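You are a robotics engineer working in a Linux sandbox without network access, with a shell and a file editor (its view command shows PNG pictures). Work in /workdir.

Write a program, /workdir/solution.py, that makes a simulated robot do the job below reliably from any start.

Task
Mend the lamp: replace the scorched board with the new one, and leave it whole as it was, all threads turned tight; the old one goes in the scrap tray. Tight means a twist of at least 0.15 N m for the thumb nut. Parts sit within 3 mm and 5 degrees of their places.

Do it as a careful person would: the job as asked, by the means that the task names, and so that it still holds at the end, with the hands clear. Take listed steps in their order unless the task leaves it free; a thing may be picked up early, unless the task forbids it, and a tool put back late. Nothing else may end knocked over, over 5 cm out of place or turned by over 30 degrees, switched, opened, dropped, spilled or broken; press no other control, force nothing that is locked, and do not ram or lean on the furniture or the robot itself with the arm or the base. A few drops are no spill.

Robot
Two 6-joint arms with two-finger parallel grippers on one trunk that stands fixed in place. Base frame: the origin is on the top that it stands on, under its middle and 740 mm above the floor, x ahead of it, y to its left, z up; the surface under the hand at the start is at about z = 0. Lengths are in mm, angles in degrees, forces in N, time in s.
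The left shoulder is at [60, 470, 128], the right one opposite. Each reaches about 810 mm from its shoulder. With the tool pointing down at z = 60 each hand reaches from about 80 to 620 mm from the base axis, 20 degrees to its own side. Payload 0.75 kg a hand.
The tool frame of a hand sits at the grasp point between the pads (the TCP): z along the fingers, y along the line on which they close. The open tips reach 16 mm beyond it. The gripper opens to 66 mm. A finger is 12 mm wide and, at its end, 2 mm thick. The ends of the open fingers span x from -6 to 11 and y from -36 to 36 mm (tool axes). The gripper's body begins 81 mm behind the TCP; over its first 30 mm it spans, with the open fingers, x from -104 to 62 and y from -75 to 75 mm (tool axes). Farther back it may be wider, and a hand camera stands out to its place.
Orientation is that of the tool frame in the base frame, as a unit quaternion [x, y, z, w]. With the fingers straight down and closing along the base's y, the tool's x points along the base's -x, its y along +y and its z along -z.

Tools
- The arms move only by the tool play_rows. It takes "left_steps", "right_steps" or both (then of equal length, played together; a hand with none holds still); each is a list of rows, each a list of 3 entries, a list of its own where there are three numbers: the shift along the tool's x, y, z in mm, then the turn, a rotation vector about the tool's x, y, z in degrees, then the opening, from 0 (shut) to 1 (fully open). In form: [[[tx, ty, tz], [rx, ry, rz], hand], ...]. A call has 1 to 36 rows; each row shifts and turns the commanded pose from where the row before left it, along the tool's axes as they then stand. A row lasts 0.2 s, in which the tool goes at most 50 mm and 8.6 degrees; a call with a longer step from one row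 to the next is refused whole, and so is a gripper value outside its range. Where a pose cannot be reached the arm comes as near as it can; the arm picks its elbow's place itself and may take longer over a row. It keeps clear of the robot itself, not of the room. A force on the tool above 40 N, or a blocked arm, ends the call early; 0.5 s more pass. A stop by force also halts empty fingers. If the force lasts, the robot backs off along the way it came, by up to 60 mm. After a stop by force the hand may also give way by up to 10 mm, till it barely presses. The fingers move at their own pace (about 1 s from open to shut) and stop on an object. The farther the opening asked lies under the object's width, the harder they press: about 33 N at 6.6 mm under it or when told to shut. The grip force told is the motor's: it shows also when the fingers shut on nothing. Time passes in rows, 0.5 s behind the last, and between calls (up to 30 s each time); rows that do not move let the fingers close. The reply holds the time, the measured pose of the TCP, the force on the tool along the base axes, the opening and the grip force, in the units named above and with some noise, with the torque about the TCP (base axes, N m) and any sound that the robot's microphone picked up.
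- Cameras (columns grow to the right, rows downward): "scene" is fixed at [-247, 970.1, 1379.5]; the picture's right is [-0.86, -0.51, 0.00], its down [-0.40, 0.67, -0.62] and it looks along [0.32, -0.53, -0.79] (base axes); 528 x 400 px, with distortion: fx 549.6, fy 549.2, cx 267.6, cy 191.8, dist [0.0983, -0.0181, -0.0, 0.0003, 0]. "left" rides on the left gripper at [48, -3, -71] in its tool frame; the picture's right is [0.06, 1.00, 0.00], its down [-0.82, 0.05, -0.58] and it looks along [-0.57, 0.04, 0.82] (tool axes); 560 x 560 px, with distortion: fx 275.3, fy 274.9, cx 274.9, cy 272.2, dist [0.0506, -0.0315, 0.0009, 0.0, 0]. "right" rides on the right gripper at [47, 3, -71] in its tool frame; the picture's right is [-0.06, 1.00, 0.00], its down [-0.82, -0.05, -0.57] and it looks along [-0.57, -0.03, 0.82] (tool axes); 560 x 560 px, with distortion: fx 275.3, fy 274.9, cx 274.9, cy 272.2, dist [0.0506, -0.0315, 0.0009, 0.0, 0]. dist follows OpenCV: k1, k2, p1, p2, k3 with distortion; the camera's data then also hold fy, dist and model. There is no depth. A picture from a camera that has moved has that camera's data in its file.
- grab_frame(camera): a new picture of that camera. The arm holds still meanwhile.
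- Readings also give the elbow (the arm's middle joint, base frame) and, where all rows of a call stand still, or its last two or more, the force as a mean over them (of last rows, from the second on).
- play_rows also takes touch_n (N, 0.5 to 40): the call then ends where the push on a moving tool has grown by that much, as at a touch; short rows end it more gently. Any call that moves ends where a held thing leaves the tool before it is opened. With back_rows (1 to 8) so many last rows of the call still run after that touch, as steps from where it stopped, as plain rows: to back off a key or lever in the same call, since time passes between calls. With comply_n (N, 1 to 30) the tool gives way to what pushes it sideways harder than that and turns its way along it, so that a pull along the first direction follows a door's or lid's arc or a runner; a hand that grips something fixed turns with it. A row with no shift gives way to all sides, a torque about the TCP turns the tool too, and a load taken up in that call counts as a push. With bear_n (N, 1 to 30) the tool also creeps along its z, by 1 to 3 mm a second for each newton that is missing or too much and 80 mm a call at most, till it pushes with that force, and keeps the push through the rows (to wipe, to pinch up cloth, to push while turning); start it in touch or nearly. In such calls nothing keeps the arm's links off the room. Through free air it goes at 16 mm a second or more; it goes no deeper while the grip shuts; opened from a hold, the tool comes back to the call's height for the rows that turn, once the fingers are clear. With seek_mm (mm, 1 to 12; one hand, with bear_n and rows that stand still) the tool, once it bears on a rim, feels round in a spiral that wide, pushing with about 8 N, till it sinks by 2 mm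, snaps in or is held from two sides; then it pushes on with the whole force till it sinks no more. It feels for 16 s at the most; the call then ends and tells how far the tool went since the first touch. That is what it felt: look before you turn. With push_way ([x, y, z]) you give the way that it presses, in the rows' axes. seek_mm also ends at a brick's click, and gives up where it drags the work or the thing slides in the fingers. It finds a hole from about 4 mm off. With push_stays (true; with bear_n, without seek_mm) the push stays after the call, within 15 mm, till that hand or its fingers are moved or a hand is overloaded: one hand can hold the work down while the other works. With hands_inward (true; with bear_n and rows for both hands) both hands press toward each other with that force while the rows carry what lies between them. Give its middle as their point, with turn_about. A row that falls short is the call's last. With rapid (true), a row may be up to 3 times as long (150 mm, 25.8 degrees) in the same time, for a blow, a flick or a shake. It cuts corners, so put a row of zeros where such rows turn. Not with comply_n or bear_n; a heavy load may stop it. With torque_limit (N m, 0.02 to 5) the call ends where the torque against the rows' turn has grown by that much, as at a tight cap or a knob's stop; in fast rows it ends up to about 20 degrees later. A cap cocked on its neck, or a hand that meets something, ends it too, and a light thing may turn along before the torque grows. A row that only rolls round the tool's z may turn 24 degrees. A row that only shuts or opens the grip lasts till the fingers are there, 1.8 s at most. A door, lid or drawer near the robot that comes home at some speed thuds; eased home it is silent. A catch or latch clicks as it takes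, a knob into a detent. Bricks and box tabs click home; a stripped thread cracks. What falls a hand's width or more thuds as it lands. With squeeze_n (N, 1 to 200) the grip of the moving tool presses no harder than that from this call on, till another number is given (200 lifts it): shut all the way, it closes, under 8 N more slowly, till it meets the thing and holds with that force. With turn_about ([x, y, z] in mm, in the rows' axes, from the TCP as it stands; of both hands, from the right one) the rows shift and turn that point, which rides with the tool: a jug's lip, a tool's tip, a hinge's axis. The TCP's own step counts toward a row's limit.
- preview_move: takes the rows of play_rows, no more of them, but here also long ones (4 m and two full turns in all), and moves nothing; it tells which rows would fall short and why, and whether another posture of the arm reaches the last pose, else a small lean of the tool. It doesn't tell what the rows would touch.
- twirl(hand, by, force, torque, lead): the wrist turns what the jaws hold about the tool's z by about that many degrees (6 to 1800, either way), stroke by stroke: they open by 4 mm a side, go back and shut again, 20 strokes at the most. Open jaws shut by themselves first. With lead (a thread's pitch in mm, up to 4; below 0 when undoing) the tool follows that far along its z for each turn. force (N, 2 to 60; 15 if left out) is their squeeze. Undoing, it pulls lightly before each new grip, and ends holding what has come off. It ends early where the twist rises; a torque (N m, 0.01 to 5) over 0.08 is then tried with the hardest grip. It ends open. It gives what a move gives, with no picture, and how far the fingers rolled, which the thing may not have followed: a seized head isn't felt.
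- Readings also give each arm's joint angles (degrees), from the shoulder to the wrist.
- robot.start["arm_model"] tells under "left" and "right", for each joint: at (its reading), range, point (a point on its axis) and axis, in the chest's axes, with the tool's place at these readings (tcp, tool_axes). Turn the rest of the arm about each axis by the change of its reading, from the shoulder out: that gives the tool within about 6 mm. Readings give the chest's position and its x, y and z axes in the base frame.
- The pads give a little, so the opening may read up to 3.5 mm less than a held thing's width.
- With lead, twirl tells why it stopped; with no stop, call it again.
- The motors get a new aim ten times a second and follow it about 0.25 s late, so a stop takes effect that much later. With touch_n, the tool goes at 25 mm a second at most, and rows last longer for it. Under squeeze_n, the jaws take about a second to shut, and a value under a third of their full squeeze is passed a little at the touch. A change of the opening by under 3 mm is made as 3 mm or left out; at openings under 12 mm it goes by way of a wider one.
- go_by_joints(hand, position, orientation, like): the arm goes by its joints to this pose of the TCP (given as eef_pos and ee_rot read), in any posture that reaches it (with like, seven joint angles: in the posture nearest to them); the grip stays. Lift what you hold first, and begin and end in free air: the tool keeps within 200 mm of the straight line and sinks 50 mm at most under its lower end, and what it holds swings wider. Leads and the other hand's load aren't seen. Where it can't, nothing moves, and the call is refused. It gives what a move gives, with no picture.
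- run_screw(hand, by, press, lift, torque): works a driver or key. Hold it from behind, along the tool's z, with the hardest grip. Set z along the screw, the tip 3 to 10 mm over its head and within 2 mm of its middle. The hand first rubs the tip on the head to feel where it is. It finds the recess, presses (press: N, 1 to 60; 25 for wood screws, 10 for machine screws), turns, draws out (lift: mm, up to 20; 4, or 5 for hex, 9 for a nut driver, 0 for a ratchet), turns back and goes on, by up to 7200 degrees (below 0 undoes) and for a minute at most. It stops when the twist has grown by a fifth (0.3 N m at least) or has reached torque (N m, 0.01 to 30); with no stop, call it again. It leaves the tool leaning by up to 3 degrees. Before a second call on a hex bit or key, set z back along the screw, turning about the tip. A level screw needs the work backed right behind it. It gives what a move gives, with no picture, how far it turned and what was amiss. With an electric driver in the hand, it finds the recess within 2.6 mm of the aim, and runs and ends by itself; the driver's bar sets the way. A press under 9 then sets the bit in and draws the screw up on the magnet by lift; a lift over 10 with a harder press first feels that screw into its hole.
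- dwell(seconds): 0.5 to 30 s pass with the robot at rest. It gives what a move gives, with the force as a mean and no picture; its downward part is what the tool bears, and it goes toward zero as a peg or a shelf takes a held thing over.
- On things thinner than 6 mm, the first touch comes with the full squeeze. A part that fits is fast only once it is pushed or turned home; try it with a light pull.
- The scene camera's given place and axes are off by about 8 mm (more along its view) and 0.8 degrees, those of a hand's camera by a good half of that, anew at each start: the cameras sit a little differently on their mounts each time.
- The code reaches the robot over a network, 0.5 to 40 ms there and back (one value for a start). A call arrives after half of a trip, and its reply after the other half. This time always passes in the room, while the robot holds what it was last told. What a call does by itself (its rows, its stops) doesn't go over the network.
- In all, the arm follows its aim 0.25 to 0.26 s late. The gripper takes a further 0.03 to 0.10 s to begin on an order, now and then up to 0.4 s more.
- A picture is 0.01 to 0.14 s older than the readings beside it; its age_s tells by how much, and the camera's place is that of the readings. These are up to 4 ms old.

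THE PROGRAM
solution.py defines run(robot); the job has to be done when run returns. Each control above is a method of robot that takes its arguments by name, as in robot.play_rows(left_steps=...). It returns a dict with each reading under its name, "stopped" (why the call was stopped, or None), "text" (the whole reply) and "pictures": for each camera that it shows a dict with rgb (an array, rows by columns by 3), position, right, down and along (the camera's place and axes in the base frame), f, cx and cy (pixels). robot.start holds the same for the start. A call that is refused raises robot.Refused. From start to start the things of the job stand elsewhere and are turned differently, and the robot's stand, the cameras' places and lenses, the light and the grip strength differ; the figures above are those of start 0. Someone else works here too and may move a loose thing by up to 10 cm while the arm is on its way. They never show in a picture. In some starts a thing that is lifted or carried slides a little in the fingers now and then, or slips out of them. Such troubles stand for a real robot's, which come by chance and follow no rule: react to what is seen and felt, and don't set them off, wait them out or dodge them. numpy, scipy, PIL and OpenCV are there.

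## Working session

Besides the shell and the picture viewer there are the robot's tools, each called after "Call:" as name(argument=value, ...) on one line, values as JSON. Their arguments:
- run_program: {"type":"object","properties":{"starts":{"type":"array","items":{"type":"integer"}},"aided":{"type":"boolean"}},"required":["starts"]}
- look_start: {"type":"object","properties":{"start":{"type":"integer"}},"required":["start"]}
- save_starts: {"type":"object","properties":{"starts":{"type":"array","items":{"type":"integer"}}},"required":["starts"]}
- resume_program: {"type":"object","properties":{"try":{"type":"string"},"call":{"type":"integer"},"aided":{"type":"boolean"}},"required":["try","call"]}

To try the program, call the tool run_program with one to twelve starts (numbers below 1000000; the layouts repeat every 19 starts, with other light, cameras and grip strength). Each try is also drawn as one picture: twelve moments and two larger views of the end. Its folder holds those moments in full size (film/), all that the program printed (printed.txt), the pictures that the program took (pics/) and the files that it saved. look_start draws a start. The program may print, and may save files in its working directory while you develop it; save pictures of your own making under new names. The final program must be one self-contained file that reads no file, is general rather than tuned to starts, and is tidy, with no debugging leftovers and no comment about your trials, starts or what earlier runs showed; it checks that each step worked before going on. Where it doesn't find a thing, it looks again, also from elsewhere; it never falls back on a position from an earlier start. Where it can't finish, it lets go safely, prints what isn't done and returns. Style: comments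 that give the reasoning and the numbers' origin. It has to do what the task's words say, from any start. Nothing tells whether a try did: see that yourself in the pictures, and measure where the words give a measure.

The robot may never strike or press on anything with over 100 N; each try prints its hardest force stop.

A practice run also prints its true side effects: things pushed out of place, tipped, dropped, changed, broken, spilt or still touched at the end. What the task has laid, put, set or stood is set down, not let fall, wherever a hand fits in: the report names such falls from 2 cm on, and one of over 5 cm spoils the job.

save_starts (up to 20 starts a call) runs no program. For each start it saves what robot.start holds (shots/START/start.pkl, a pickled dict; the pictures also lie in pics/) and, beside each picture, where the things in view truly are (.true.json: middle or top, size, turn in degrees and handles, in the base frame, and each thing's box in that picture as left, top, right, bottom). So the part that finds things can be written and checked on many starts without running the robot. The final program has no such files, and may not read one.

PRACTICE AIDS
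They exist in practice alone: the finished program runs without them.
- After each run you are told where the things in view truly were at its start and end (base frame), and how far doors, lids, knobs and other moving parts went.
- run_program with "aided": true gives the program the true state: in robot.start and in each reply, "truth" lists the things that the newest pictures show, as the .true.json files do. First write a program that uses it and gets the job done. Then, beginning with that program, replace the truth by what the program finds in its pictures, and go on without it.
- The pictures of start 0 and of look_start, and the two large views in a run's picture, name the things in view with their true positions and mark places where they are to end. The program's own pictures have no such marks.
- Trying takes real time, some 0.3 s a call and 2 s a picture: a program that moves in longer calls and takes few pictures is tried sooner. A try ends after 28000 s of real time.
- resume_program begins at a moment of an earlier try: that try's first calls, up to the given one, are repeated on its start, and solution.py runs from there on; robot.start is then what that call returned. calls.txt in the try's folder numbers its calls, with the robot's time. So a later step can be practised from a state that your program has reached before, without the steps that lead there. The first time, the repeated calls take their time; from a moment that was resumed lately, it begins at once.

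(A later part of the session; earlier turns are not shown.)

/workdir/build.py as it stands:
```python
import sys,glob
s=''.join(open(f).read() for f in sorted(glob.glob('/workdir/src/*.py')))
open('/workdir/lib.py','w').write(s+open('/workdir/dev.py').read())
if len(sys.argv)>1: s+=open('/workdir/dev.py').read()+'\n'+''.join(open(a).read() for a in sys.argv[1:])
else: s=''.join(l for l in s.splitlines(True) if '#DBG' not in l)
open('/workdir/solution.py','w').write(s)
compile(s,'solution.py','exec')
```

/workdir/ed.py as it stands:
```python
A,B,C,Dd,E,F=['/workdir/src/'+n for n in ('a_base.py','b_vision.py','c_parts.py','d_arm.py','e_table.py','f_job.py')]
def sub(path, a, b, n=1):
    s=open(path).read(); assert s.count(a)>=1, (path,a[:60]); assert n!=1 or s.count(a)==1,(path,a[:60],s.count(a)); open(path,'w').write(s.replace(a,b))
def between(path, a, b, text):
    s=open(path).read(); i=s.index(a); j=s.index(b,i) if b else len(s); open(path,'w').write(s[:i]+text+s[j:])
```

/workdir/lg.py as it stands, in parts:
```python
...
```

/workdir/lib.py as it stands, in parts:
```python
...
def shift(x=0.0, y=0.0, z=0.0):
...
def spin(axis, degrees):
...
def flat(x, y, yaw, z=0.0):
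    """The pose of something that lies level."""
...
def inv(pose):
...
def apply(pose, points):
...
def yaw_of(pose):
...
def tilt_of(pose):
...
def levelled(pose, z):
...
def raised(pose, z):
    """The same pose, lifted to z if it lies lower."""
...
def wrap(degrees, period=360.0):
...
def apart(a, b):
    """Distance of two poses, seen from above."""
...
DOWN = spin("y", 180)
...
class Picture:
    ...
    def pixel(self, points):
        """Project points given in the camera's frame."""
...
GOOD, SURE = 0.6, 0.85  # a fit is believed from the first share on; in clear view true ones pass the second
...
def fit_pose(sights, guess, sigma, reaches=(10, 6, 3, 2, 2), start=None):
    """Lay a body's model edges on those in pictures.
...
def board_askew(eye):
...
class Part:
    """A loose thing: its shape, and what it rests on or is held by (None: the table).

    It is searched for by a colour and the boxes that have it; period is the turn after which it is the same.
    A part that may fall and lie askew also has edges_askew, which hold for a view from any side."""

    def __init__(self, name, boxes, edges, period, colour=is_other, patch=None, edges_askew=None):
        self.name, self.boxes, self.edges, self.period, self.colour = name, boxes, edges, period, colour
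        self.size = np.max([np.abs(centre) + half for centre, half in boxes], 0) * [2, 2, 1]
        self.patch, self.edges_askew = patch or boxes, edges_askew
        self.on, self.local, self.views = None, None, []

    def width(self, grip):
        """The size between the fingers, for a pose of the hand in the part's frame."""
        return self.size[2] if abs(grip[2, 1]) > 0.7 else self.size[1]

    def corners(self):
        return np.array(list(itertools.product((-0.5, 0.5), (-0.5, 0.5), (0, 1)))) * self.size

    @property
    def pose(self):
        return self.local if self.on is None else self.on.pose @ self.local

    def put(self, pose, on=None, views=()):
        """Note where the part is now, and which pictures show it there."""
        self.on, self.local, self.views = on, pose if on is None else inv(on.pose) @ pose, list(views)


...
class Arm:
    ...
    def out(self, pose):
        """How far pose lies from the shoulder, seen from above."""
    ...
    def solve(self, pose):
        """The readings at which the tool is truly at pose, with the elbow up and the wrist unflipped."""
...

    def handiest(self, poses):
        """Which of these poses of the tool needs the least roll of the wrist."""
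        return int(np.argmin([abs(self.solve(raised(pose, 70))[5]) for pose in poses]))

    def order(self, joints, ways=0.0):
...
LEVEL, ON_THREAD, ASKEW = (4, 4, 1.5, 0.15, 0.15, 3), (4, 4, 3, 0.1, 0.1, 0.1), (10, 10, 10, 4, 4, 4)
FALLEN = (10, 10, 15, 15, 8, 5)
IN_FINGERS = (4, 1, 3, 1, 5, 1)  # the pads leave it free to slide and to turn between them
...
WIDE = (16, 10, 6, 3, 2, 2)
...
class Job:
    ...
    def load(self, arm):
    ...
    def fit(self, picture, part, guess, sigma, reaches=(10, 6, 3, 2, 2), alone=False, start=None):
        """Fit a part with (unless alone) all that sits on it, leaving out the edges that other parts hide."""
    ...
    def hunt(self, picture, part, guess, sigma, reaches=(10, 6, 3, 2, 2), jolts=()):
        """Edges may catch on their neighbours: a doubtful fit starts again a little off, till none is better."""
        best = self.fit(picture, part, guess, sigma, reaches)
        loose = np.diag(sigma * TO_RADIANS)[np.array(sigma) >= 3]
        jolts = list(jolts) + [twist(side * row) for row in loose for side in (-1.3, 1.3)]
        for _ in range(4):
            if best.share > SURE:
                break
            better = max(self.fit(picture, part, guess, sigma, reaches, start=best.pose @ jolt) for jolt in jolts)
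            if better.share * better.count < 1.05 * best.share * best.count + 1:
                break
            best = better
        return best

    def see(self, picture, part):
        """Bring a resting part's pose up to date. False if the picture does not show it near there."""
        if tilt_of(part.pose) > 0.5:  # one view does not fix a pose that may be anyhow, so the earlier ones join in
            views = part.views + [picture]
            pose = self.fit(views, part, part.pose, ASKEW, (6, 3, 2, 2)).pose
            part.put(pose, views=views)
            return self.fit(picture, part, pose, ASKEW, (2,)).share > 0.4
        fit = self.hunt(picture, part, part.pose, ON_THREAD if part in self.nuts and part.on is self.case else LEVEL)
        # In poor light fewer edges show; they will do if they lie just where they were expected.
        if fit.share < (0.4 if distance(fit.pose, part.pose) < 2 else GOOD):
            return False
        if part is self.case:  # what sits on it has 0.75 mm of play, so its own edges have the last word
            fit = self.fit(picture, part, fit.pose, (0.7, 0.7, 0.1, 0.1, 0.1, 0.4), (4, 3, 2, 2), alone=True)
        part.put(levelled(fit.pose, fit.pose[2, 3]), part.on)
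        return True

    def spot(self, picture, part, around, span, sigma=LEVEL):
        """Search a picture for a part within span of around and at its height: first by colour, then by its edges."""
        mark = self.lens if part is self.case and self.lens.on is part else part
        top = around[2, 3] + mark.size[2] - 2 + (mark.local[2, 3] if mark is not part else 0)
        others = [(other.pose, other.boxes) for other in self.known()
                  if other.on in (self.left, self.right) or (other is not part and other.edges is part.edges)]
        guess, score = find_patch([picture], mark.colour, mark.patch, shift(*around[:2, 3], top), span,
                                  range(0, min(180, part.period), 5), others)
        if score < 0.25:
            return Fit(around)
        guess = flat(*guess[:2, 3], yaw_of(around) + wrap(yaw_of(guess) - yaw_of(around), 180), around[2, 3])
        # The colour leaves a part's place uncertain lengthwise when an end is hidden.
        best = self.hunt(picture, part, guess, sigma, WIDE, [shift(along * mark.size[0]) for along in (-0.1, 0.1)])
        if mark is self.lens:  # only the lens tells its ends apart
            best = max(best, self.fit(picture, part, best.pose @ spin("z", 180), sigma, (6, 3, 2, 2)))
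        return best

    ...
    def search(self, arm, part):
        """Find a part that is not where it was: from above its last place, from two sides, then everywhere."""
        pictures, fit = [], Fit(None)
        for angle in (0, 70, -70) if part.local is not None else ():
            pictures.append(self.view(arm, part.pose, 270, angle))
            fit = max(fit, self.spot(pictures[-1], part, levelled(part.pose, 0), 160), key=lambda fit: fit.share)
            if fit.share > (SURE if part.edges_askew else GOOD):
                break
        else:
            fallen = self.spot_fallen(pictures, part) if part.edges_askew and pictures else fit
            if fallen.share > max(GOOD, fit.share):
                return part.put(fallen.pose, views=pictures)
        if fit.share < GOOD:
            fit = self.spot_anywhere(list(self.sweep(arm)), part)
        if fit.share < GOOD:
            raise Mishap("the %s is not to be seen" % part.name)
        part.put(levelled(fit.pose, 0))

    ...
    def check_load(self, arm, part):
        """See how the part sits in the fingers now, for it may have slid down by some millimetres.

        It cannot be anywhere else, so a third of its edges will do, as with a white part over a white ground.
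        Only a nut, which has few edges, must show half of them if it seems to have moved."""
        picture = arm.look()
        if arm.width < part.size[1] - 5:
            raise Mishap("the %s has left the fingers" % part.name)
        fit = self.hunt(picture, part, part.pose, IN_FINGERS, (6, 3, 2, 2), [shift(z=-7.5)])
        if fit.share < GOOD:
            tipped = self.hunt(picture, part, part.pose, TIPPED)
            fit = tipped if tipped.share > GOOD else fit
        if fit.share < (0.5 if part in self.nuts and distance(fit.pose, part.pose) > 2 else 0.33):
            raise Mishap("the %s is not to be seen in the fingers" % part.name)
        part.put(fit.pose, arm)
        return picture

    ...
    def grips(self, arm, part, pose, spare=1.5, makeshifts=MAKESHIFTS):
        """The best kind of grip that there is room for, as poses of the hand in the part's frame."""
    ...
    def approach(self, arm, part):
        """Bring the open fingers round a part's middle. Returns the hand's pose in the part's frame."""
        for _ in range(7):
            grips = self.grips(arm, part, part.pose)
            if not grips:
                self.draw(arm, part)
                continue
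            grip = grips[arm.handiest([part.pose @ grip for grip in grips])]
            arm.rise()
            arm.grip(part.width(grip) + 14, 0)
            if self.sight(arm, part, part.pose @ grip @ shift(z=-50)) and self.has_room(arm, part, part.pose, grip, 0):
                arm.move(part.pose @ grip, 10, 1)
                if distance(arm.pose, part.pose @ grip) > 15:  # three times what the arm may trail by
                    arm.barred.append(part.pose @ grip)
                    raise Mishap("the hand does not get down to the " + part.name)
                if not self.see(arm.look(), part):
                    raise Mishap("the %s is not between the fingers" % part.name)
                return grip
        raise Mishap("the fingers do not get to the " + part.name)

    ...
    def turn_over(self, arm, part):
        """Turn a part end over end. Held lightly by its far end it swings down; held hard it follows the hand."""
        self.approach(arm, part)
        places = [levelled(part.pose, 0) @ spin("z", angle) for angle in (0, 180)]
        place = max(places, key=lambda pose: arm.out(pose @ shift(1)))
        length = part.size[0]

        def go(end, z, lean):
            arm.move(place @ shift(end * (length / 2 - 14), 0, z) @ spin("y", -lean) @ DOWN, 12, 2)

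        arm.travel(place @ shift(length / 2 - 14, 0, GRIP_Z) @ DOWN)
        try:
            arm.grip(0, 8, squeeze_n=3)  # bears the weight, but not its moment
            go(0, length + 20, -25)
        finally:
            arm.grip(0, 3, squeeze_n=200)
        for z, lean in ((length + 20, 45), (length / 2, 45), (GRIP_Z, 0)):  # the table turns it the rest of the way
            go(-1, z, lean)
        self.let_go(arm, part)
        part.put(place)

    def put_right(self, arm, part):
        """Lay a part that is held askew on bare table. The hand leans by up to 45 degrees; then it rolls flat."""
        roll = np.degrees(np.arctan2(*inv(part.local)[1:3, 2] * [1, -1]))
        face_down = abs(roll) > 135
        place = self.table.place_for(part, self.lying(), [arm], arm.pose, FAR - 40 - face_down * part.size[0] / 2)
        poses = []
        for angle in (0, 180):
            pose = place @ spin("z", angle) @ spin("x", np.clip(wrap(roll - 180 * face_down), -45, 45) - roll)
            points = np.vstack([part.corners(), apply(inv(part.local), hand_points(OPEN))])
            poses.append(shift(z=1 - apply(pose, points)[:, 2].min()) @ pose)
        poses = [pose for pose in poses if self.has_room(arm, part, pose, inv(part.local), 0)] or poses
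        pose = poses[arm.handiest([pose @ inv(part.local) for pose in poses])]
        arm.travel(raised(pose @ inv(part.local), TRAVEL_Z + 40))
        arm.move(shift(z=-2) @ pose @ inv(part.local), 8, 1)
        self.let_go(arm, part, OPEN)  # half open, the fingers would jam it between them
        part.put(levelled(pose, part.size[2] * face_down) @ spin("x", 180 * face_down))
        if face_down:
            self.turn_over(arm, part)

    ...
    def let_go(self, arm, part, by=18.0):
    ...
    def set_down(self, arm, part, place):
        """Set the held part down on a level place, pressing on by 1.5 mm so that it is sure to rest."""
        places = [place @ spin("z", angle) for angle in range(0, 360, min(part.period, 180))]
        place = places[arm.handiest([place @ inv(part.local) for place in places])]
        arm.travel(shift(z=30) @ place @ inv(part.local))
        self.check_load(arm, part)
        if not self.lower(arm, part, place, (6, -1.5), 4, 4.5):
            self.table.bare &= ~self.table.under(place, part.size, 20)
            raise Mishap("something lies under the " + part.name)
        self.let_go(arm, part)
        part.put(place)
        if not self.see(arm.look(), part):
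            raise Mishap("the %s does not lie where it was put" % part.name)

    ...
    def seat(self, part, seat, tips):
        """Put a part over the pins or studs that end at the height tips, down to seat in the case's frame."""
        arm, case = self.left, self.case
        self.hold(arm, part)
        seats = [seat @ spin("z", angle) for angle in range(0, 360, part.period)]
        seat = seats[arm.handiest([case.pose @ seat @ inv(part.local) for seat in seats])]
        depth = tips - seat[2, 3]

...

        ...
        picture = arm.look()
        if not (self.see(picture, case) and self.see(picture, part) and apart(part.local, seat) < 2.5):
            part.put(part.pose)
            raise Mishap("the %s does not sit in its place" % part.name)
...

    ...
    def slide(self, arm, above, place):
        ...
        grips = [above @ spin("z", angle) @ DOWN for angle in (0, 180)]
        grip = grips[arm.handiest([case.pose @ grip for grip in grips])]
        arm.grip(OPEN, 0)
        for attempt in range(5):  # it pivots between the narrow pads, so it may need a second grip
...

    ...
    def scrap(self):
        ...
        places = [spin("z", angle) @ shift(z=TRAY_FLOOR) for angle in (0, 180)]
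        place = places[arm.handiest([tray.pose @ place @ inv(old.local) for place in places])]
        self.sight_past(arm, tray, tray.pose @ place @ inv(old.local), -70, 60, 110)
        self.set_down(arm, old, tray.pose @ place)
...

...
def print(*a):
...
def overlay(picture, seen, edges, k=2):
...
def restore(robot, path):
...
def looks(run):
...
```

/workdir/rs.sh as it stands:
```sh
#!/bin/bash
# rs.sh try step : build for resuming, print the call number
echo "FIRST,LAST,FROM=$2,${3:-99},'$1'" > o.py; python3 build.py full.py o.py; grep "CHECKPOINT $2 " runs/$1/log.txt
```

View /workdir/runs/064_start289/film.png

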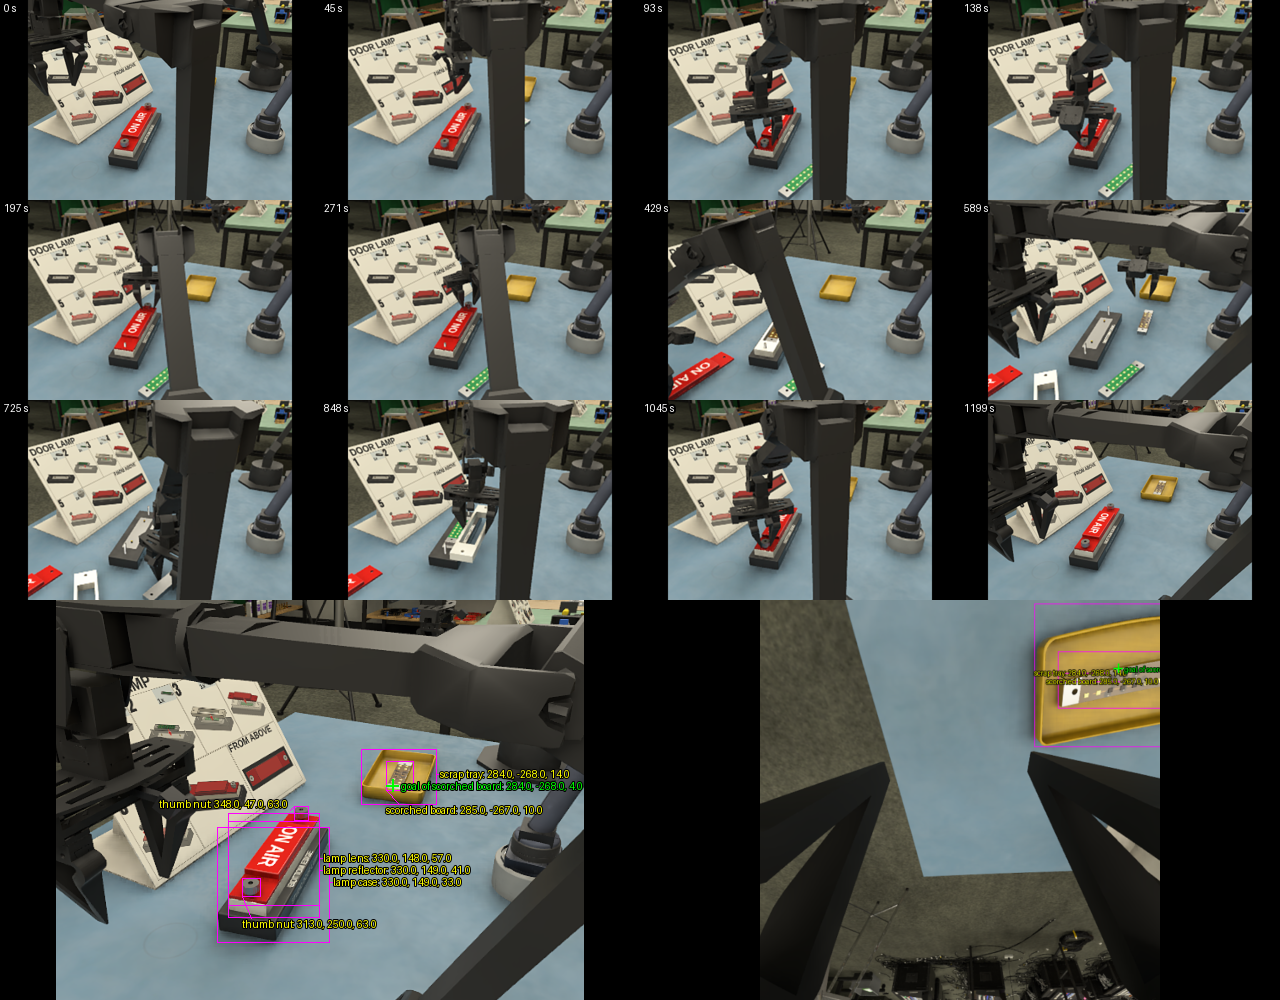

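```bash
cd /workdir && python3 pk.py v/a.png 4 320 064_start289:281 064_start289:296 064_start289:455 064_start289:459 064_start289:464 064_start289:466 064_start289:482 064_start289:495; python3 - <<'E'
from lib import *
L=looks('runs/064_start289')
for p in L:
    if 450<p.n<535: print(p.n,p.side,p.hand[:3,3].round(1),round(yaw_of(p.hand@DOWN),1),round(tilt_of(p.hand@DOWN),1),p.width)
E
sed -n '464,500p' runs/064_start289/calls.txt | tr '\n' ';'; grep "call 469" runs/064_start289/log.txt; sed -n '/fallen c459/,/f.* c533/p' runs/064_start289/log.txt | cut -c1-150 | head -30
```

```text
452 left [200.4 272.   66.5] -103.5 0.2 44.2
455 left [184.3 294.3 271.1] -55.0 3.1 44.2
457 left [167.  247.1 270.4] 15.0 2.9 44.2
459 left [232.4 294.  270.1] -124.9 2.9 44.2
464 left [182.3 279.   65.2] -103.7 4.5 44.2
466 left [185.  278.5  18.6] -104.0 4.6 44.5
480 left [180.8 279.4  64.6] -104.3 4.8 44.2
482 left [184.2 276.8  18.7] -104.4 4.8 44.8
493 left [180.2 277.7  65.2] -104.1 5.5 44.2
495 left [186.  274.7  17. ] -104.1 0.9 44.5
513 left [181.4 271.5  68.4] -104.1 0.1 44.2
515 left [181.5 269.8  17.4] -104.4 1.4 44.2
533 left [179.7 271.6  68. ] -104.4 0.1 44.5
464 689.8 s grab_frame;465 692.0 s play_rows;466 692.1 s grab_frame;467 693.3 s play_rows;468 694.4 s play_rows;469 695.7 s play_rows;470 696.4 s go_by_joints;471 697.5 s play_rows;472 699.9 s play_rows;473 700.6 s go_by_joints;474 701.8 s play_rows;475 702.9 s play_rows;476 704.2 s play_rows;477 705.3 s play_rows;478 706.0 s go_by_joints;479 707.8 s play_rows;480 707.8 s grab_frame;481 710.0 s play_rows;482 710.1 s grab_frame;483 710.9 s go_by_joints;484 712.1 s play_rows;485 714.4 s play_rows;486 715.2 s go_by_joints;487 716.1 s play_rows;488 717.2 s play_rows;489 718.2 s play_rows;490 719.3 s play_rows;491 720.1 s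 go_by_joints;492 721.8 s play_rows;493 721.8 s grab_frame;494 723.9 s play_rows;495 723.9 s grab_frame;496 724.9 s play_rows;497 725.8 s play_rows;498 726.8 s play_rows;499 727.7 s play_rows;500 728.6 s play_rows;  [call 469 play_rows t=696] {} stops so far: 1, the hardest at 40 N / stopped in row 3 (left hand): the force on the tool passed its limit at 40 N (the readings are from after the stop); the commanded pose is now the measured one
    fallen c459 new board 0.85 334 [186.17 276.29   3.67] 76.0 175.5 13.48s
    fit 906 c464 new board  0.7 373 [-0.11 -0.1   0.11 -0.5  -0.01 -0.02] 0.04s
    fit 907 c464 new board  0.6 65 [-2.77 -0.02  0.58  0.84  0.94  0.02] 0.00s
    fit 908 c466 new board  0.7 397 [ 0.01 -0.1  -0.22  0.15 -0.25  0.06] 0.04s
    fit 909 c466 new board  0.54 59 [-2.77 -0.09 -0.04  1.28  1.12 -0.05] 0.00s
  [call 469 play_rows t=696] {} stops so far: 1, the hardest at 40 N / stopped in row 3 (left hand): the force on the tool passed its limit at 40 N (t
Could not fit the new board: stopped in row 3 (left hand): the force on the tool passed its limit at 40 N (the readings are from after the stop); the 
STEP 7 fit the new board call 474 t 702
    fit 910 c480 new board  0.69 469 [-0.06  0.    0.03 -0.17  0.01 -0.  ] 0.05s
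    fit 911 c480 new board  0.6 62 [-2.16  0.03  0.61  0.43  0.84 -0.02] 0.00s
    fit 912 c482 new board  0.73 554 [-0.67 -0.05  0.11 -0.6   0.38  0.01] 0.06s
    fit 913 c482 new board  0.38 57 [-1.64 -0.02 -0.09  0.71  0.62 -0.01] 0.00s
Could not fit the new board: the new board is not between the fingers.
STEP 7 fit the new board call 487 t 716
    fit 914 c493 new board  0.71 656 [-0.41  0.23 -0.63  5.55 -0.15 -0.03] 0.06s
    fit 915 c493 new board  0.94 99 [-1.33  0.12  0.38  0.55  0.79 -0.11] 0.00s
    fit 916 c495 new board  0.73 742 [ 0.04 -0.01 -0.14  0.5   0.08 -0.02] 0.07s
    fit 917 c495 new board  0.92 64 [-2.23 -0.2   0.3  -0.86  0.77 -0.09] 0.00s
    fit 918 c513 new board  0.94 73 [ 0.59  0.34  1.44 -0.66 -1.47  0.18] 0.01s
    fit 919 c513 new board  0.94 73 [ 0.03 -0.01  0.05 -0.17 -0.09 -0.01] 0.00s
    fit 920 c515 new board  0.97 124 [ 0.08 -0.17 -0.13  0.54 -0.13  0.2 ] 0.02s
    fit 921 c515 new board  0.92 64 [-3.22 -0.02  0.31 -0.21  1.44 -0.17] 0.00s
    fit 922 c533 new board 0.99 228 [-3.64  0.9  -0.    0.   -0.01 -0.17] 0.02s
```

View /workdir/v/a.png

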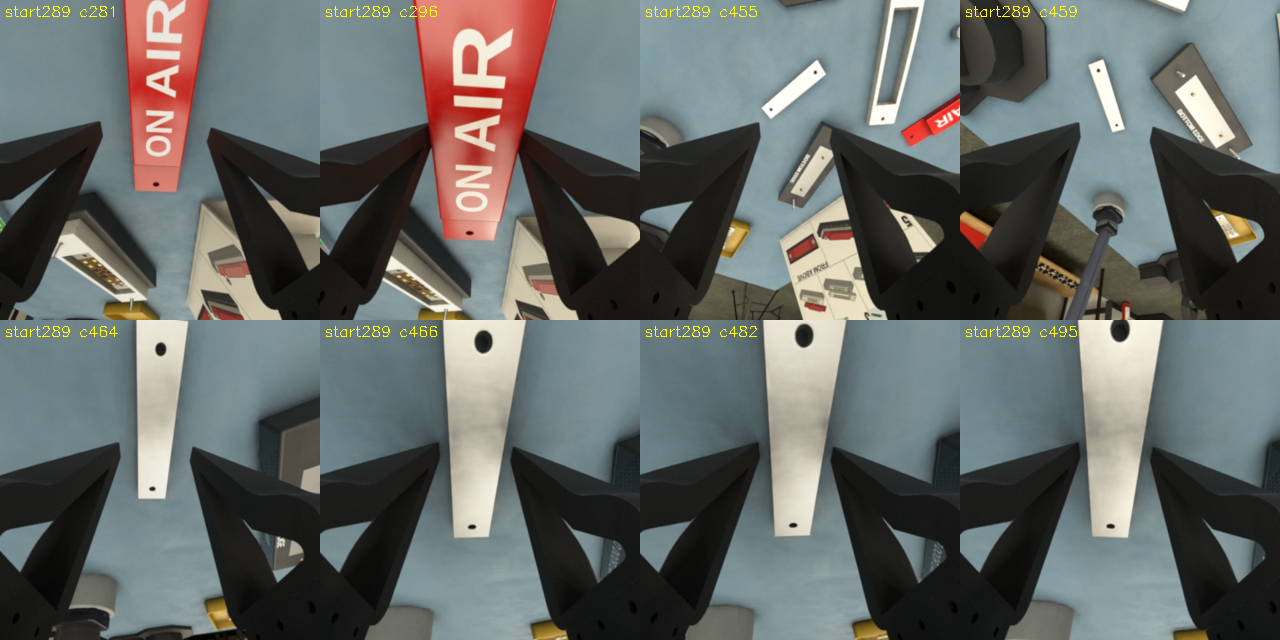

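```bash
cd /workdir && python3 - <<'E'
import glob,re
for d in sorted(glob.glob('runs/0[56][0134]_start*')):
    if d[5:8] not in ('051','053','054','060','064'): continue
    s=[float(m[1]) for l in open(d+'/log.txt') for m in [re.match(r'    fit \d+ c\d+ lens +([\d.]+) ',l)] if m]
    if max(s[-4:])<0.9 or min(s[-4:])<0.8: print(d,s[-6:])
E
python3 - <<'E'
from ed import *
sub(F,'''            best = better
        return best
''','''            best = better
        if part is self.lens and best.share < SURE:  # it may have come round, which only its lettering shows
            best = max(best, self.fit(picture, part, best.pose @ spin("z", 180), sigma, reaches))
        return best
''')
sub(F,'''        if mark is self.lens:  # only the lens tells its ends apart
''','''        if mark is self.lens:  # only the lens tells the lamp's ends apart
''')
sub(F,'''            pose = self.fit(views, part, part.pose, ASKEW, (6, 3, 2, 2)).pose
''','''            pose = part.bedded(self.fit(views, part, part.pose, ASKEW, (6, 3, 2, 2)).pose)
''')
sub(F,'''return part.put(fallen.pose, views=pictures)''','''return part.put(part.bedded(fallen.pose), views=pictures)''')
sub(C,'''    @property
    def pose(self):
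        return self.local''','''    def bedded(self, pose):
        """A fitted pose, laid flat on the table if no corner stands high enough for anything to lie under it."""
        if apply(pose, self.corners())[:, 2].max() > self.size[2] + 2:
            return pose
        middle = shift(z=self.size[2] / 2)
        return levelled(pose @ middle, self.size[2] / 2) @ spin("x", 180 * (pose[2, 2] < 0)) @ inv(middle)

    @property
    def pose(self):
        return self.local''')
sub(F,'''        if not (self.see(picture, case) and self.see(picture, part) and apart(part.local, seat) < 2.5):
''','''        seen = self.see(picture, case) and self.see(picture, part)
        if not (seen and apart(part.local, seat) < 2.5 and abs(wrap(yaw_of(part.local), part.period)) < 90):
''')
E
python3 build.py full.py; cat > t35.py <<'E'
# lens: share the right way and the wrong way round, in all pictures where it was fitted
from lib import *
import glob,re,sys
class R: pass
for run in ('064_start289','064_start288','060_start274','060_start279','054_start266','053_start259','051_start240','051_start246'):
    d='runs/'+run; L={p.n:p for p in looks(d)}
    job=restore(R(),d+'/ck_1.pkl'); out=[]
    cs=[int(m[1]) for l in open(d+'/log.txt') for m in [re.match(r'    fit \d+ c(\d+) lens ',l)] if m]
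    for p in job.parts: p.on=p.local=None
    for c in sorted(set(cs))[-9:]:
        p=L[c]
        if p.width>56 and 0: continue
        # held or under the hand
        best=[]
        for a in (0,180):
            f=max(job.fit(p,job.lens,p.hand@shift(z=z)@DOWN@spin('z',a),IN_FINGERS if p.width<55 else (5,5,5,1,1,3)) for z in ((18.8,) if p.width<55 else (18.8,63,69)))
            best.append(f)
        out.append('%.2f/%.2f'%(max(best).share,min(best).share))
    print(run,' '.join(out))
E
python3 t35.py
```

```text
runs/064_start289 [0.71, 0.71, 0.71, 0.7, 0.7, 0.66]
064_start289 0.99/0.71 0.99/0.70 0.99/0.71 0.99/0.71 0.99/0.71 0.99/0.71 0.99/0.70 0.97/0.70 0.99/0.68
064_start288 0.02/0.02 0.99/0.68 0.99/0.68 0.99/0.68 0.99/0.68 0.99/0.68 0.99/0.68 0.96/0.67 0.97/0.67
060_start274 0.99/0.69 0.99/0.68 0.99/0.65 0.98/0.65 0.98/0.64 0.98/0.65 0.98/0.65 0.97/0.64 0.97/0.66
060_start279 0.99/0.67 0.99/0.67 0.99/0.65 0.99/0.64 0.99/0.64 0.99/0.64 0.99/0.64 0.97/0.62 0.97/0.66
054_start266 0.99/0.67 0.99/0.67 0.98/0.64 0.99/0.64 0.98/0.63 0.98/0.64 0.98/0.63 0.97/0.62 0.97/0.66
053_start259 0.99/0.69 0.99/0.69 0.98/0.55 0.98/0.55 0.03/0.02 0.28/0.29 0.31/0.24 0.10/0.01 0.97/0.68
051_start240 0.99/0.67 0.99/0.67 0.99/0.54 0.99/0.55 0.99/0.55 0.99/0.55 0.98/0.55 0.97/0.53 0.97/0.66
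051_start246 0.99/0.69 0.99/0.69 0.98/0.64 0.98/0.65 0.98/0.65 0.93/0.66 0.94/0.62 0.97/0.64 0.97/0.67
```

```bash
cd /workdir && python3 - <<'E'
from ed import *
sub(F,'''        if part is self.lens and best.share < SURE:  # it may have come round, which only its lettering shows
            best = max(best, self.fit(picture, part, best.pose @ spin("z", 180), sigma, reaches))
''','')
sub(F,'''        seen = self.see(picture, case) and self.see(picture, part)
        if not (seen and apart(part.local, seat) < 2.5 and abs(wrap(yaw_of(part.local), part.period)) < 90):
''','''        if not (self.see(picture, case) and self.see(picture, part) and apart(part.local, seat) < 2.5):
''')
sub(F,'''            fit = tipped if tipped.share > GOOD else fit
''','''            fit = tipped if tipped.share > GOOD else fit
        if part is self.lens:  # it may have come round in a fall; the wrong way round, a third of its edges miss
            fit = max(fit, self.fit(picture, part, fit.pose @ spin("z", 180), IN_FINGERS))
''')
E
python3 build.py full.py; python3 - <<'E'
import glob,re,pickle
import numpy as np
s=pickle.load(open('shots/0/start.pkl','rb')); print(s['arm_model']['left']['range'])
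for d in sorted(glob.glob('runs/06[04]_start*')):
    L={}
    with open(d+'/looks.pkl','rb') as f:
        while True:
            try: x=pickle.load(f); L[x[0]]=x
            except EOFError: break
    cs=[int(m[1]) for l in open(d+'/log.txt') for m in [re.match(r'    fit \d+ c(\d+) lens ',l)] if m]
    r=[int(L[c][5][5]) for c in sorted(set(cs))]
    o=[r[0]]
    for v in r:
        if abs(v-o[-1])>6: o.append(v)
    print(d[5:],int(d[-3:])%19,o)
E
```

```text
[[-175.0, 175.0], [-104.0, 70.0], [0.0, 0.0], [2.0, 178.0], [-175.0, 175.0], [-105.0, 126.0], [-175.0, 175.0]]
060_start274 8 [-39, 67, -37]
060_start275 9 [85, 30, 96, 87]
060_start276 10 [-40, 76, -40]
060_start277 11 [-14, -76, -5, -14]
060_start278 12 [-64, 81, -69]
060_start279 13 [-7, -69, 2, -8]
060_start280 14 [-19, -67, -12, -21]
060_start281 15 [-63, -82]
060_start282 16 [-24, -89, -16, -23]
060_start283 17 [-26, -59, -20, -27]
060_start284 18 [-41, 86, -39]
060_start285 0 [-71, 57, -76]
064_start286 1 [-28, 43, -24]
064_start287 2 [-46, 38, -48]
064_start288 3 [75, 15, 40, 87, 76]
064_start289 4 [-24, -46, -81, 86, -19]
064_start290 5 [-52, 84, -55]
064_start291 6 [-51, 85, -52]
064_start292 7 [-84, 39, -93, -84]
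064_start293 8 [-39, 67, -38]
064_start294 9 [85, 30, 95, 86]
064_start295 10 [-40, 76, -40]
064_start296 11 [-14, -76, -5, -14]
064_start297 12 [-64, -19, -69]
```

```bash
cd /workdir && grep -n "handiest" src/*.py | cut -c1-170 && python3 - <<'E'
from ed import *
sub(Dd,'''    def handiest(self, poses):
        """Which of these poses of the tool needs the least roll of the wrist."""
        return int(np.argmin([abs(self.solve(raised(pose, 70))[5]) for pose in poses]))
''','''    def roll_for(self, pose):
        """How far the wrist has to roll, either way, for this pose of the tool."""
        return abs(self.solve(raised(pose, 70))[5])
''')
sub(F,'''            grip = grips[arm.handiest([part.pose @ grip for grip in grips])]
''','''            places = [part.pose] + [self.case.pose] * (part is self.lens)  # the lens goes on one way round only
            grip = min(grips, key=lambda grip: max(arm.roll_for(place @ grip) for place in places))
''')
sub(F,'''        pose = poses[arm.handiest([pose @ inv(part.local) for pose in poses])]
''','''        pose = min(poses, key=lambda pose: arm.roll_for(pose @ inv(part.local)))
''')
sub(F,'''        place = places[arm.handiest([place @ inv(part.local) for place in places])]
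''','''        place = min(places, key=lambda place: arm.roll_for(place @ inv(part.local)))
''')
sub(F,'''        seat = seats[arm.handiest([case.pose @ seat @ inv(part.local) for seat in seats])]
''','''        seat = min(seats, key=lambda seat: arm.roll_for(case.pose @ seat @ inv(part.local)))
''')
sub(F,'''        grip = grips[arm.handiest([case.pose @ grip for grip in grips])]
''','''        grip = min(grips, key=lambda grip: arm.roll_for(case.pose @ grip))
''')
sub(F,'''        place = places[arm.handiest([tray.pose @ place @ inv(old.local) for place in places])]
''','''        place = min(places, key=lambda place: arm.roll_for(tray.pose @ place @ inv(old.local)))
''')
sub(F,'''        self.let_go(arm, part)
        part.put(place)

    def put_right''','''        self.let_go(arm, part)
        part.put(place)
        self.search(arm, part)  # only now does it show which end is which

    def put_right''')
E
grep -c handiest src/*.py; ./rs.sh 064_start289 4
```

```text
src/d_arm.py:105:    def handiest(self, poses):
src/f_job.py:375:            grip = grips[arm.handiest([part.pose @ grip for grip in grips])]
src/f_job.py:442:        pose = poses[arm.handiest([pose @ inv(part.local) for pose in poses])]
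src/f_job.py:484:        place = places[arm.handiest([place @ inv(part.local) for place in places])]
src/f_job.py:506:        seat = seats[arm.handiest([case.pose @ seat @ inv(part.local) for seat in seats])]
src/f_job.py:627:        grip = grips[arm.handiest([case.pose @ grip for grip in grips])]
src/f_job.py:705:        place = places[arm.handiest([tray.pose @ place @ inv(old.local) for place in places])]
src/a_base.py:0
src/b_vision.py:0
src/c_parts.py:0
src/d_arm.py:0
src/e_table.py:0
src/f_job.py:0
CHECKPOINT 4 call 206 t 297.8
```

Call:
resume_program(try="064_start289", call=206, aided=true)

```text
start 289: the program ran to its end; ended at 790 s after 342 calls; force stops 0; side effects: none; picture: runs/065_start289/film.png
truly, at the start (base frame, mm): lamp case middle [337.0, 148.0, 33.0], turned -78.0 degrees; new board middle [204.0, 23.0, 6.0], turned 75.0 degrees; lamp reflector middle [337.0, 148.0, 41.0], turned -78.0 degrees; lamp lens middle [337.0, 148.0, 57.0], turned -78.0 degrees; thumb nut middle [316.0, 249.0, 63.0], turned -78.0 degrees; thumb nut middle [357.0, 47.0, 63.0], turned -78.0 degrees; scrap tray top [289.0, -267.0, 4.0], turned -82.0 degrees; leaflet middle [565.0, 26.0, 133.0], turned -94.0 degrees; scrap tray middle [289.0, -267.0, 14.0], turned -82.0 degrees
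truly, at the end (base frame, mm): lamp case middle [335.0, 148.0, 33.0], turned -79.0 degrees; new board middle [205.0, 265.0, 15.0], turned 55.0 degrees; lamp reflector middle [303.0, 423.0, 9.0], turned -49.0 degrees; lamp lens middle [482.0, 459.0, 8.0], turned 82.0 degrees; scorched board middle [297.0, -267.0, 10.0], turned -82.0 degrees; scrap tray top [296.0, -265.0, 4.0], turned -82.0 degrees; scrap tray middle [296.0, -265.0, 14.0], turned -82.0 degrees
```

```bash
cd /workdir && python3 lg.py 065_start289 4 9 | grep -v "spot.*tray" | cut -c1-200
```

```text
STEP 4 take off the lens call 206 t 0
lift lens [ 0.06 -0.24 11.94 0.11 -0.17 0.11] [2.2, -2.7, -5.5]
depth 19.171783217280883 0.9871794871794872
 f5 c218 lens 0.65 138 [-1.3 0.0 -0.1 0.1 -0.2 0.0]
 [call 219 play_rows t=315] {} stopped in row 6 (left hand): the held thing left the tool; the commanded pose is now the measured one
Could not take off the lens: stopped in row 6 (left hand): the held thing left the tool; the commanded pose is now the measured one.
STEP 4 take off the lens call 224 t 320
 f12 c229 lens 0.0 2 [-0.0 2.0 0.1 -0.0 0.0 -0.5]
 spot 22 c232 lens 0.21 123 [431.05 211.78 1.16] 100.9 0.0 0.38s
 spot 32 c234 lens 0.2 125 [430.77 213.21 1.24] -79.0 0.0 0.38s
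 spot 42 c236 lens 0.19 95 [430.71 211.06 0.31] -79.2 0.0 0.37s
 fallen c236 lens 0.86 511 [429.05 211.43 5.67] 100.7 177.5 18.99s
 truth lamp lens [426.0, 203.0, 8.0] -80.0 180 
 f333 c241 lens 0.73 510 [0.3 -0.4 -0.6 4.5 -0.4 -0.1]
 f334 c241 lens 0.67 133 [-0.3 -0.3 0.7 -2.9 0.2 0.1]
 f336 c243 lens 0.56 117 [0.1 -0.4 0.4 -1.8 0.2 0.1]
 f337 c261 lens 0.94 137 [-0.7 4.4 0.6 0.2 0.4 -0.8]
 spot 342 c278 lens 0.96 252 [439.06 399.93 -1.09] -93.9 0.0 0.16s
 f349 c283 lens 0.0 27 [0.0 0.1 0.0 -0.0 0.0 -2.1]
 spot 351 c286 lens 0.96 243 [493.16 409.1 -0.99] -96.1 0.0 0.16s
 f355 c297 lens 0.65 131 [-1.3 -0.0 -0.1 -0.3 -0.1 -0.0]
 f357 c302 lens 0.63 137 [-1.3 -0.0 -0.1 -0.2 -0.2 -0.0]
 f359 c304 lens 0.65 137 [-1.3 0.0 -0.1 -0.1 -0.2 0.0]
lower lens 6 [5.04 5.04] [ 1.11 0.51 0.96 -0.03 -0.26 0.22]
 f361 c306 lens 0.65 137 [-1.3 0.0 -0.1 -0.1 -0.2 0.0]
lower lens -1.5 [-0.38 -2.14] [ 0.52 0.76 1.26 0.53 -0.18 0.48]
STEP 5 take off the reflector call 309 t 484
lift reflector [ 0.63 -0.54 9.89 0.41 0.37 0.03] [0.3, -0.4, -6.1]
lower reflector 6 [5.22 4.79] [ 0.24 -0.01 1. -0.08 -0.11 0.06]
lower reflector -1.5 [-0.89 -0.19] [-1.52 0.13 0.54 0.13 0.18 0.42]
STEP 6 lay the scorched board in the scrap tray call 333 t 515
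lift scorched board [ 0.46 -0.7 10.89 -0.13 -0.33 0.12] [1.7, -2.3, -6.1]
lower scorched board 6 [4.14 3.66] [ 0.58 -0.1 2.1 -0.26 0.05 -0.12]
lower scorched board -1.5 [-0.15 -0.31] [ 0.5 -0.58 0.23 -0.12 0.17 -0.04]
cal right 5 [ -0. -0.22 -0.03 -0.18 2.72 -0.79 0.01 -0.01 -0.02 -0.11 0.02 -0.06 11.48 -11.27 0.84] 4.7
 f412 c396 scorched board 0.16 66 [2.2 -0.5 1.1 -0.0 -0.0 -1.4]
 spot 413 c399 scorched board 0.99 250 [236.22 -4.68 0.16] -79.1 0.0 0.14s
lower scorched board 6 [6.11 6.01] [-1. 0.49 -0.06 -0.08 0.21 -0.28]
lower scorched board -1.5 [0.83 0.99] [-0.7 0.52 -0.91 0.05 0.21 -0.09]
 f427 c425 scorched board 0.99 223 [0.2 7.2 1.0 0.0 -0.0 0.1]
STEP 7 fit the new board call 425 t 632
 [call 438 play_rows t=653] {} heard: thud / stopped in row 6 (left hand): the held thing left the tool; the commanded pose is now the measured one
 [call 438] heard: thud
Could not fit the new board: stopped in row 6 (left hand): the held thing left the tool; the commanded pose is now the measured one.
STEP 7 fit the new board call 443 t 658
 f437 c449 new board 0.05 9 [1.1 -0.7 -0.2 0.0 -0.0 -0.1]
 fallen c456 new board 0.82 337 [209.42 267.07 12.68] 56.1 77.5 11.86s
 truth new board [205.0, 265.0, 15.0] 55.0 90 
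 f664 c461 new board 0.71 338 [-0.0 0.1 0.0 0.1 0.0 0.0]
 f665 c461 new board 0.44 59 [-2.0 -5.7 0.3 0.2 -0.1 -0.5]
 f666 c463 new board 0.67 379 [0.0 -0.6 -0.0 -0.0 0.0 0.0]
 f667 c463 new board 0.29 54 [-1.4 -2.5 0.1 0.0 -0.0 -0.2]
Could not fit the new board: the new board is not between the fingers.
STEP 7 fit the new board call 468 t 703
 f668 c474 new board 0.66 429 [0.0 -0.2 0.0 0.1 -0.0 0.2]
 f669 c474 new board 0.44 60 [-1.2 -4.8 0.3 -0.2 -0.1 -0.3]
 f670 c476 new board 0.6 499 [-0.0 -1.3 0.0 0.3 -0.0 0.1]
 f671 c476 new board 0.38 54 [1.0 -1.0 0.1 0.2 -0.1 -0.4]
Could not fit the new board: the new board is not between the fingers.
STEP 7 fit the new board call 481 t 716
 f672 c487 new board 0.56 553 [0.0 -0.3 0.0 0.0 -0.0 -0.0]
 f673 c487 new board 0.44 58 [-2.0 -3.2 0.1 0.3 -0.1 -0.3]
 f674 c489 new board 0.56 611 [0.0 -0.5 0.0 0.0 -0.0 -0.3]
 f675 c489 new board 0.38 55 [2.1 -0.3 -0.1 0.2 -0.0 -0.2]
Could not fit the new board: the new board is not between the fingers.
STEP 7 fit the new board call 494 t 730
 f676 c500 new board 0.61 675 [-0.0 -0.2 0.0 0.0 -0.0 -0.1]
 f677 c500 new board 0.44 59 [-0.1 -2.5 -0.1 -0.0 -0.0 0.2]
 f678 c502 new board 0.56 723 [0.0 0.1 -0.0 -0.1 0.0 0.0]
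 f679 c502 new board 0.29 54 [1.7 0.1 -0.1 0.0 -0.0 -0.1]
Could not fit the new board: the new board is not between the fingers.
STEP 7 fit the new board call 507 t 744
 f680 c513 new board 0.59 787 [0.0 -0.2 0.0 0.0 -0.0 -0.1]
 f681 c513 new board 0.44 60 [-1.1 -2.5 -0.1 0.6 0.0 -0.0]
 f682 c515 new board 0.55 833 [-0.0 0.1 -0.0 -0.1 0.0 0.1]
 f683 c515 new board 0.29 54 [1.7 0.0 -0.1 -0.1 0.0 -0.2]
Could not fit the new board: the new board is not between the fingers.
STEP 7 fit the new board call 520 t 757
 f684 c526 new board 0.58 896 [0.0 -0.2 0.0 0.0 -0.0 -0.1]
 f685 c526 new board 0.5 61 [-0.4 -1.4 0.1 0.2 0.0 -0.1]
 f686 c528 new board 0.54 946 [-0.0 0.2 -0.0 -0.1 0.0 0.1]
 f687 c528 new board 0.29 54 [1.9 0.2 -0.1 0.0 -0.0 -0.0]
Could not fit the new board: the new board is not between the fingers.
STEP 7 fit the new board call 533 t 771
 f688 c539 new board 0.56 1004 [-0.0 -0.1 -0.0 0.1 -0.0 0.0]
 f689 c539 new board 0.44 60 [-0.8 -2.5 0.1 0.5 -0.1 -0.2]
 f690 c541 new board 0.56 1059 [-0.0 -0.1 0.0 -0.0 -0.0 -0.1]
 f691 c541 new board 0.38 54 [1.5 -0.1 -0.1 0.3 -0.1 0.1]
Could not fit the new board: the new board is not between the fingers.
Not done: fit the new board; put back the reflector; put back the lens; turn the first nut tight; turn the second nut tight; slide the lamp back to its place; look the lamp over.
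END call 548 t 790.3
```

```bash
cd /workdir && cat t26.py; cat > t36.py <<'E'
from lib import *
class R: pass
d='runs/065_start289'; L={p.n:p for p in looks(d)}; job=restore(R(),d+'/ck_7.pkl'); part=job.new
pics=[L[c] for c in (452,454,456)]; mid=shift(z=6); ims=[]
for p in pics+[L[461],L[463]]: p.balance=job.left.balance
def show(pose,ps):
    for p in ps:
        e=lambda eye: board_askew(eye); im=overlay(p,inv(p.pose)@pose,e,3); c=(p.pixel(apply(inv(p.pose),apply(pose,(0,0,6))))*3).astype(int); r=150 if p.n<460 else 420
        im=cv2.copyMakeBorder(im,500,500,500,500,cv2.BORDER_CONSTANT); ims.append(cv2.resize(im[c[1]+500-r:c[1]+500+r,c[0]+500-r:c[0]+500+r],(256,256),interpolation=cv2.INTER_AREA))
for roll in (77.5,90,-90):
    g=flat(209,267,56,15 if abs(roll)==90 else 12.7)@spin('x',roll)@inv(mid)
    f=job.fit(pics,part,g,FALLEN,WIDE); print(roll,f.share,f.count,apply(f.pose,(0,0,6)),tilt_of(f.pose),[round(job.fit(p,part,f.pose,ASKEW,(3,2)).share,2) for p in pics])
    f2=fit_pose([(p,p.pose,board_askew) for p in pics],g,(10,1.5,10,.15,5,.15),WIDE); print('  constrained',f2.share,f2.count,apply(f2.pose,(0,0,6)),tilt_of(f2.pose),[round(job.fit(p,part,f2.pose,ASKEW,(2,)).share,2) for p in pics+[L[461],L[463]]])
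    show(f.pose if roll==77.5 else f2.pose,pics+[L[461],L[463]])
cv2.imwrite('v/a.png',np.vstack([np.hstack(ims[i:i+5]) for i in range(0,15,5)]))
E
python3 t36.py
```

```text
# t26.py [part of runs]: offline spot_fallen on every recorded drop
from lib import *
import sys,re,glob
from multiprocessing import Pool
class R: n=0
def cases():
    out=[]
    for log in sorted(glob.glob('runs/0[3-9]*/log.txt')):
        run=log[:-8]; ck=None; seen=set()
        for l in open(log):
            m=re.match(r'CHECKPOINT (\d+) ',l)
            if m: ck=run+'/ck_%s.pkl'%m.group(1)
            m=re.match(r'\s+fallen c(\d+) (new board|scorched board|lens|reflector)',l)
            if m and ck and ck not in seen: seen.add(ck); out.append((run,ck,int(m.group(1)),m.group(2)))
    return out
def one(c):
    run,ck,n,name=c
    job=restore(R(),ck); job.left.robot=R(); part=[p for p in job.parts if p.name==name][0]
    P=[p for p in looks(run) if p.n<=n][-3:]
    for p in P: p.balance=job.left.balance
    tr=[t for p in P for t in p.truth if 'centre' in t and part.name in t['name']]
    if not tr: return '%s %d no truth'%(run,n)
    tr=tr[-1]; part.put(flat(tr['centre'][0]+20,tr['centre'][1]-20,0)); t=time.time()
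    f=job.spot_fallen(P,part); c=apply(f.pose,(0,0,part.size[2]/2)); e=np.linalg.norm(c-tr['centre']); tl=tilt_of(f.pose)
    ok=e<7 and (abs(tl-tr['tilt'])<12 or (name=='reflector' and abs(180-tl-tr['tilt'])<12)) and f.share>GOOD
    cv2.imwrite('v/f_%s_%d.jpg'%(run[5:8],n),np.hstack([overlay(p,inv(p.pose)@f.pose,part.edges_askew)[:760,200:1000] for p in P]))
    return '%s %s %d %s %.2f %d err %.1f tilt %d truth %s %s %.0fs'%('ok ' if ok else 'BAD',run[5:],n,name,f.share,f.count,e,tl,tr['centre'],tr['tilt'],time.time()-t)
if __name__=='__main__':
    cv2.setNumThreads(1)
    with Pool(2) as p:
        for r in p.imap(one,[c for c in cases() if len(sys.argv)<2 or any(a in c[0] for a in sys.argv[1:])]): print(r,flush=True)
77.5 0.7205882352941176 294 [209.42 267.06  12.69] 77.45680506482455 [0.97, 0.98, 0.51]
  constrained 0.7352941176470589 296 [209.37 267.    12.67] 77.500923853082 [0.97, 0.8, 0.51, 0.38, 0.29]
90 0.7014925373134329 297 [208.37 267.9   12.18] 82.75456807974064 [0.97, 0.9, 0.62]
  constrained 0.849624060150376 337 [206.42 268.52  12.87] 90.03442216742182 [0.71, 0.76, 0.9, 0.76, 0.65]
-90 0.7014925373134329 297 [208.36 267.89  12.17] 97.22418205421958 [0.97, 0.9, 0.6]
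  constrained 0.849624060150376 336 [206.42 268.53  12.87] 89.96936806829119 [0.71, 0.78, 0.9, 0.76, 0.65]
```

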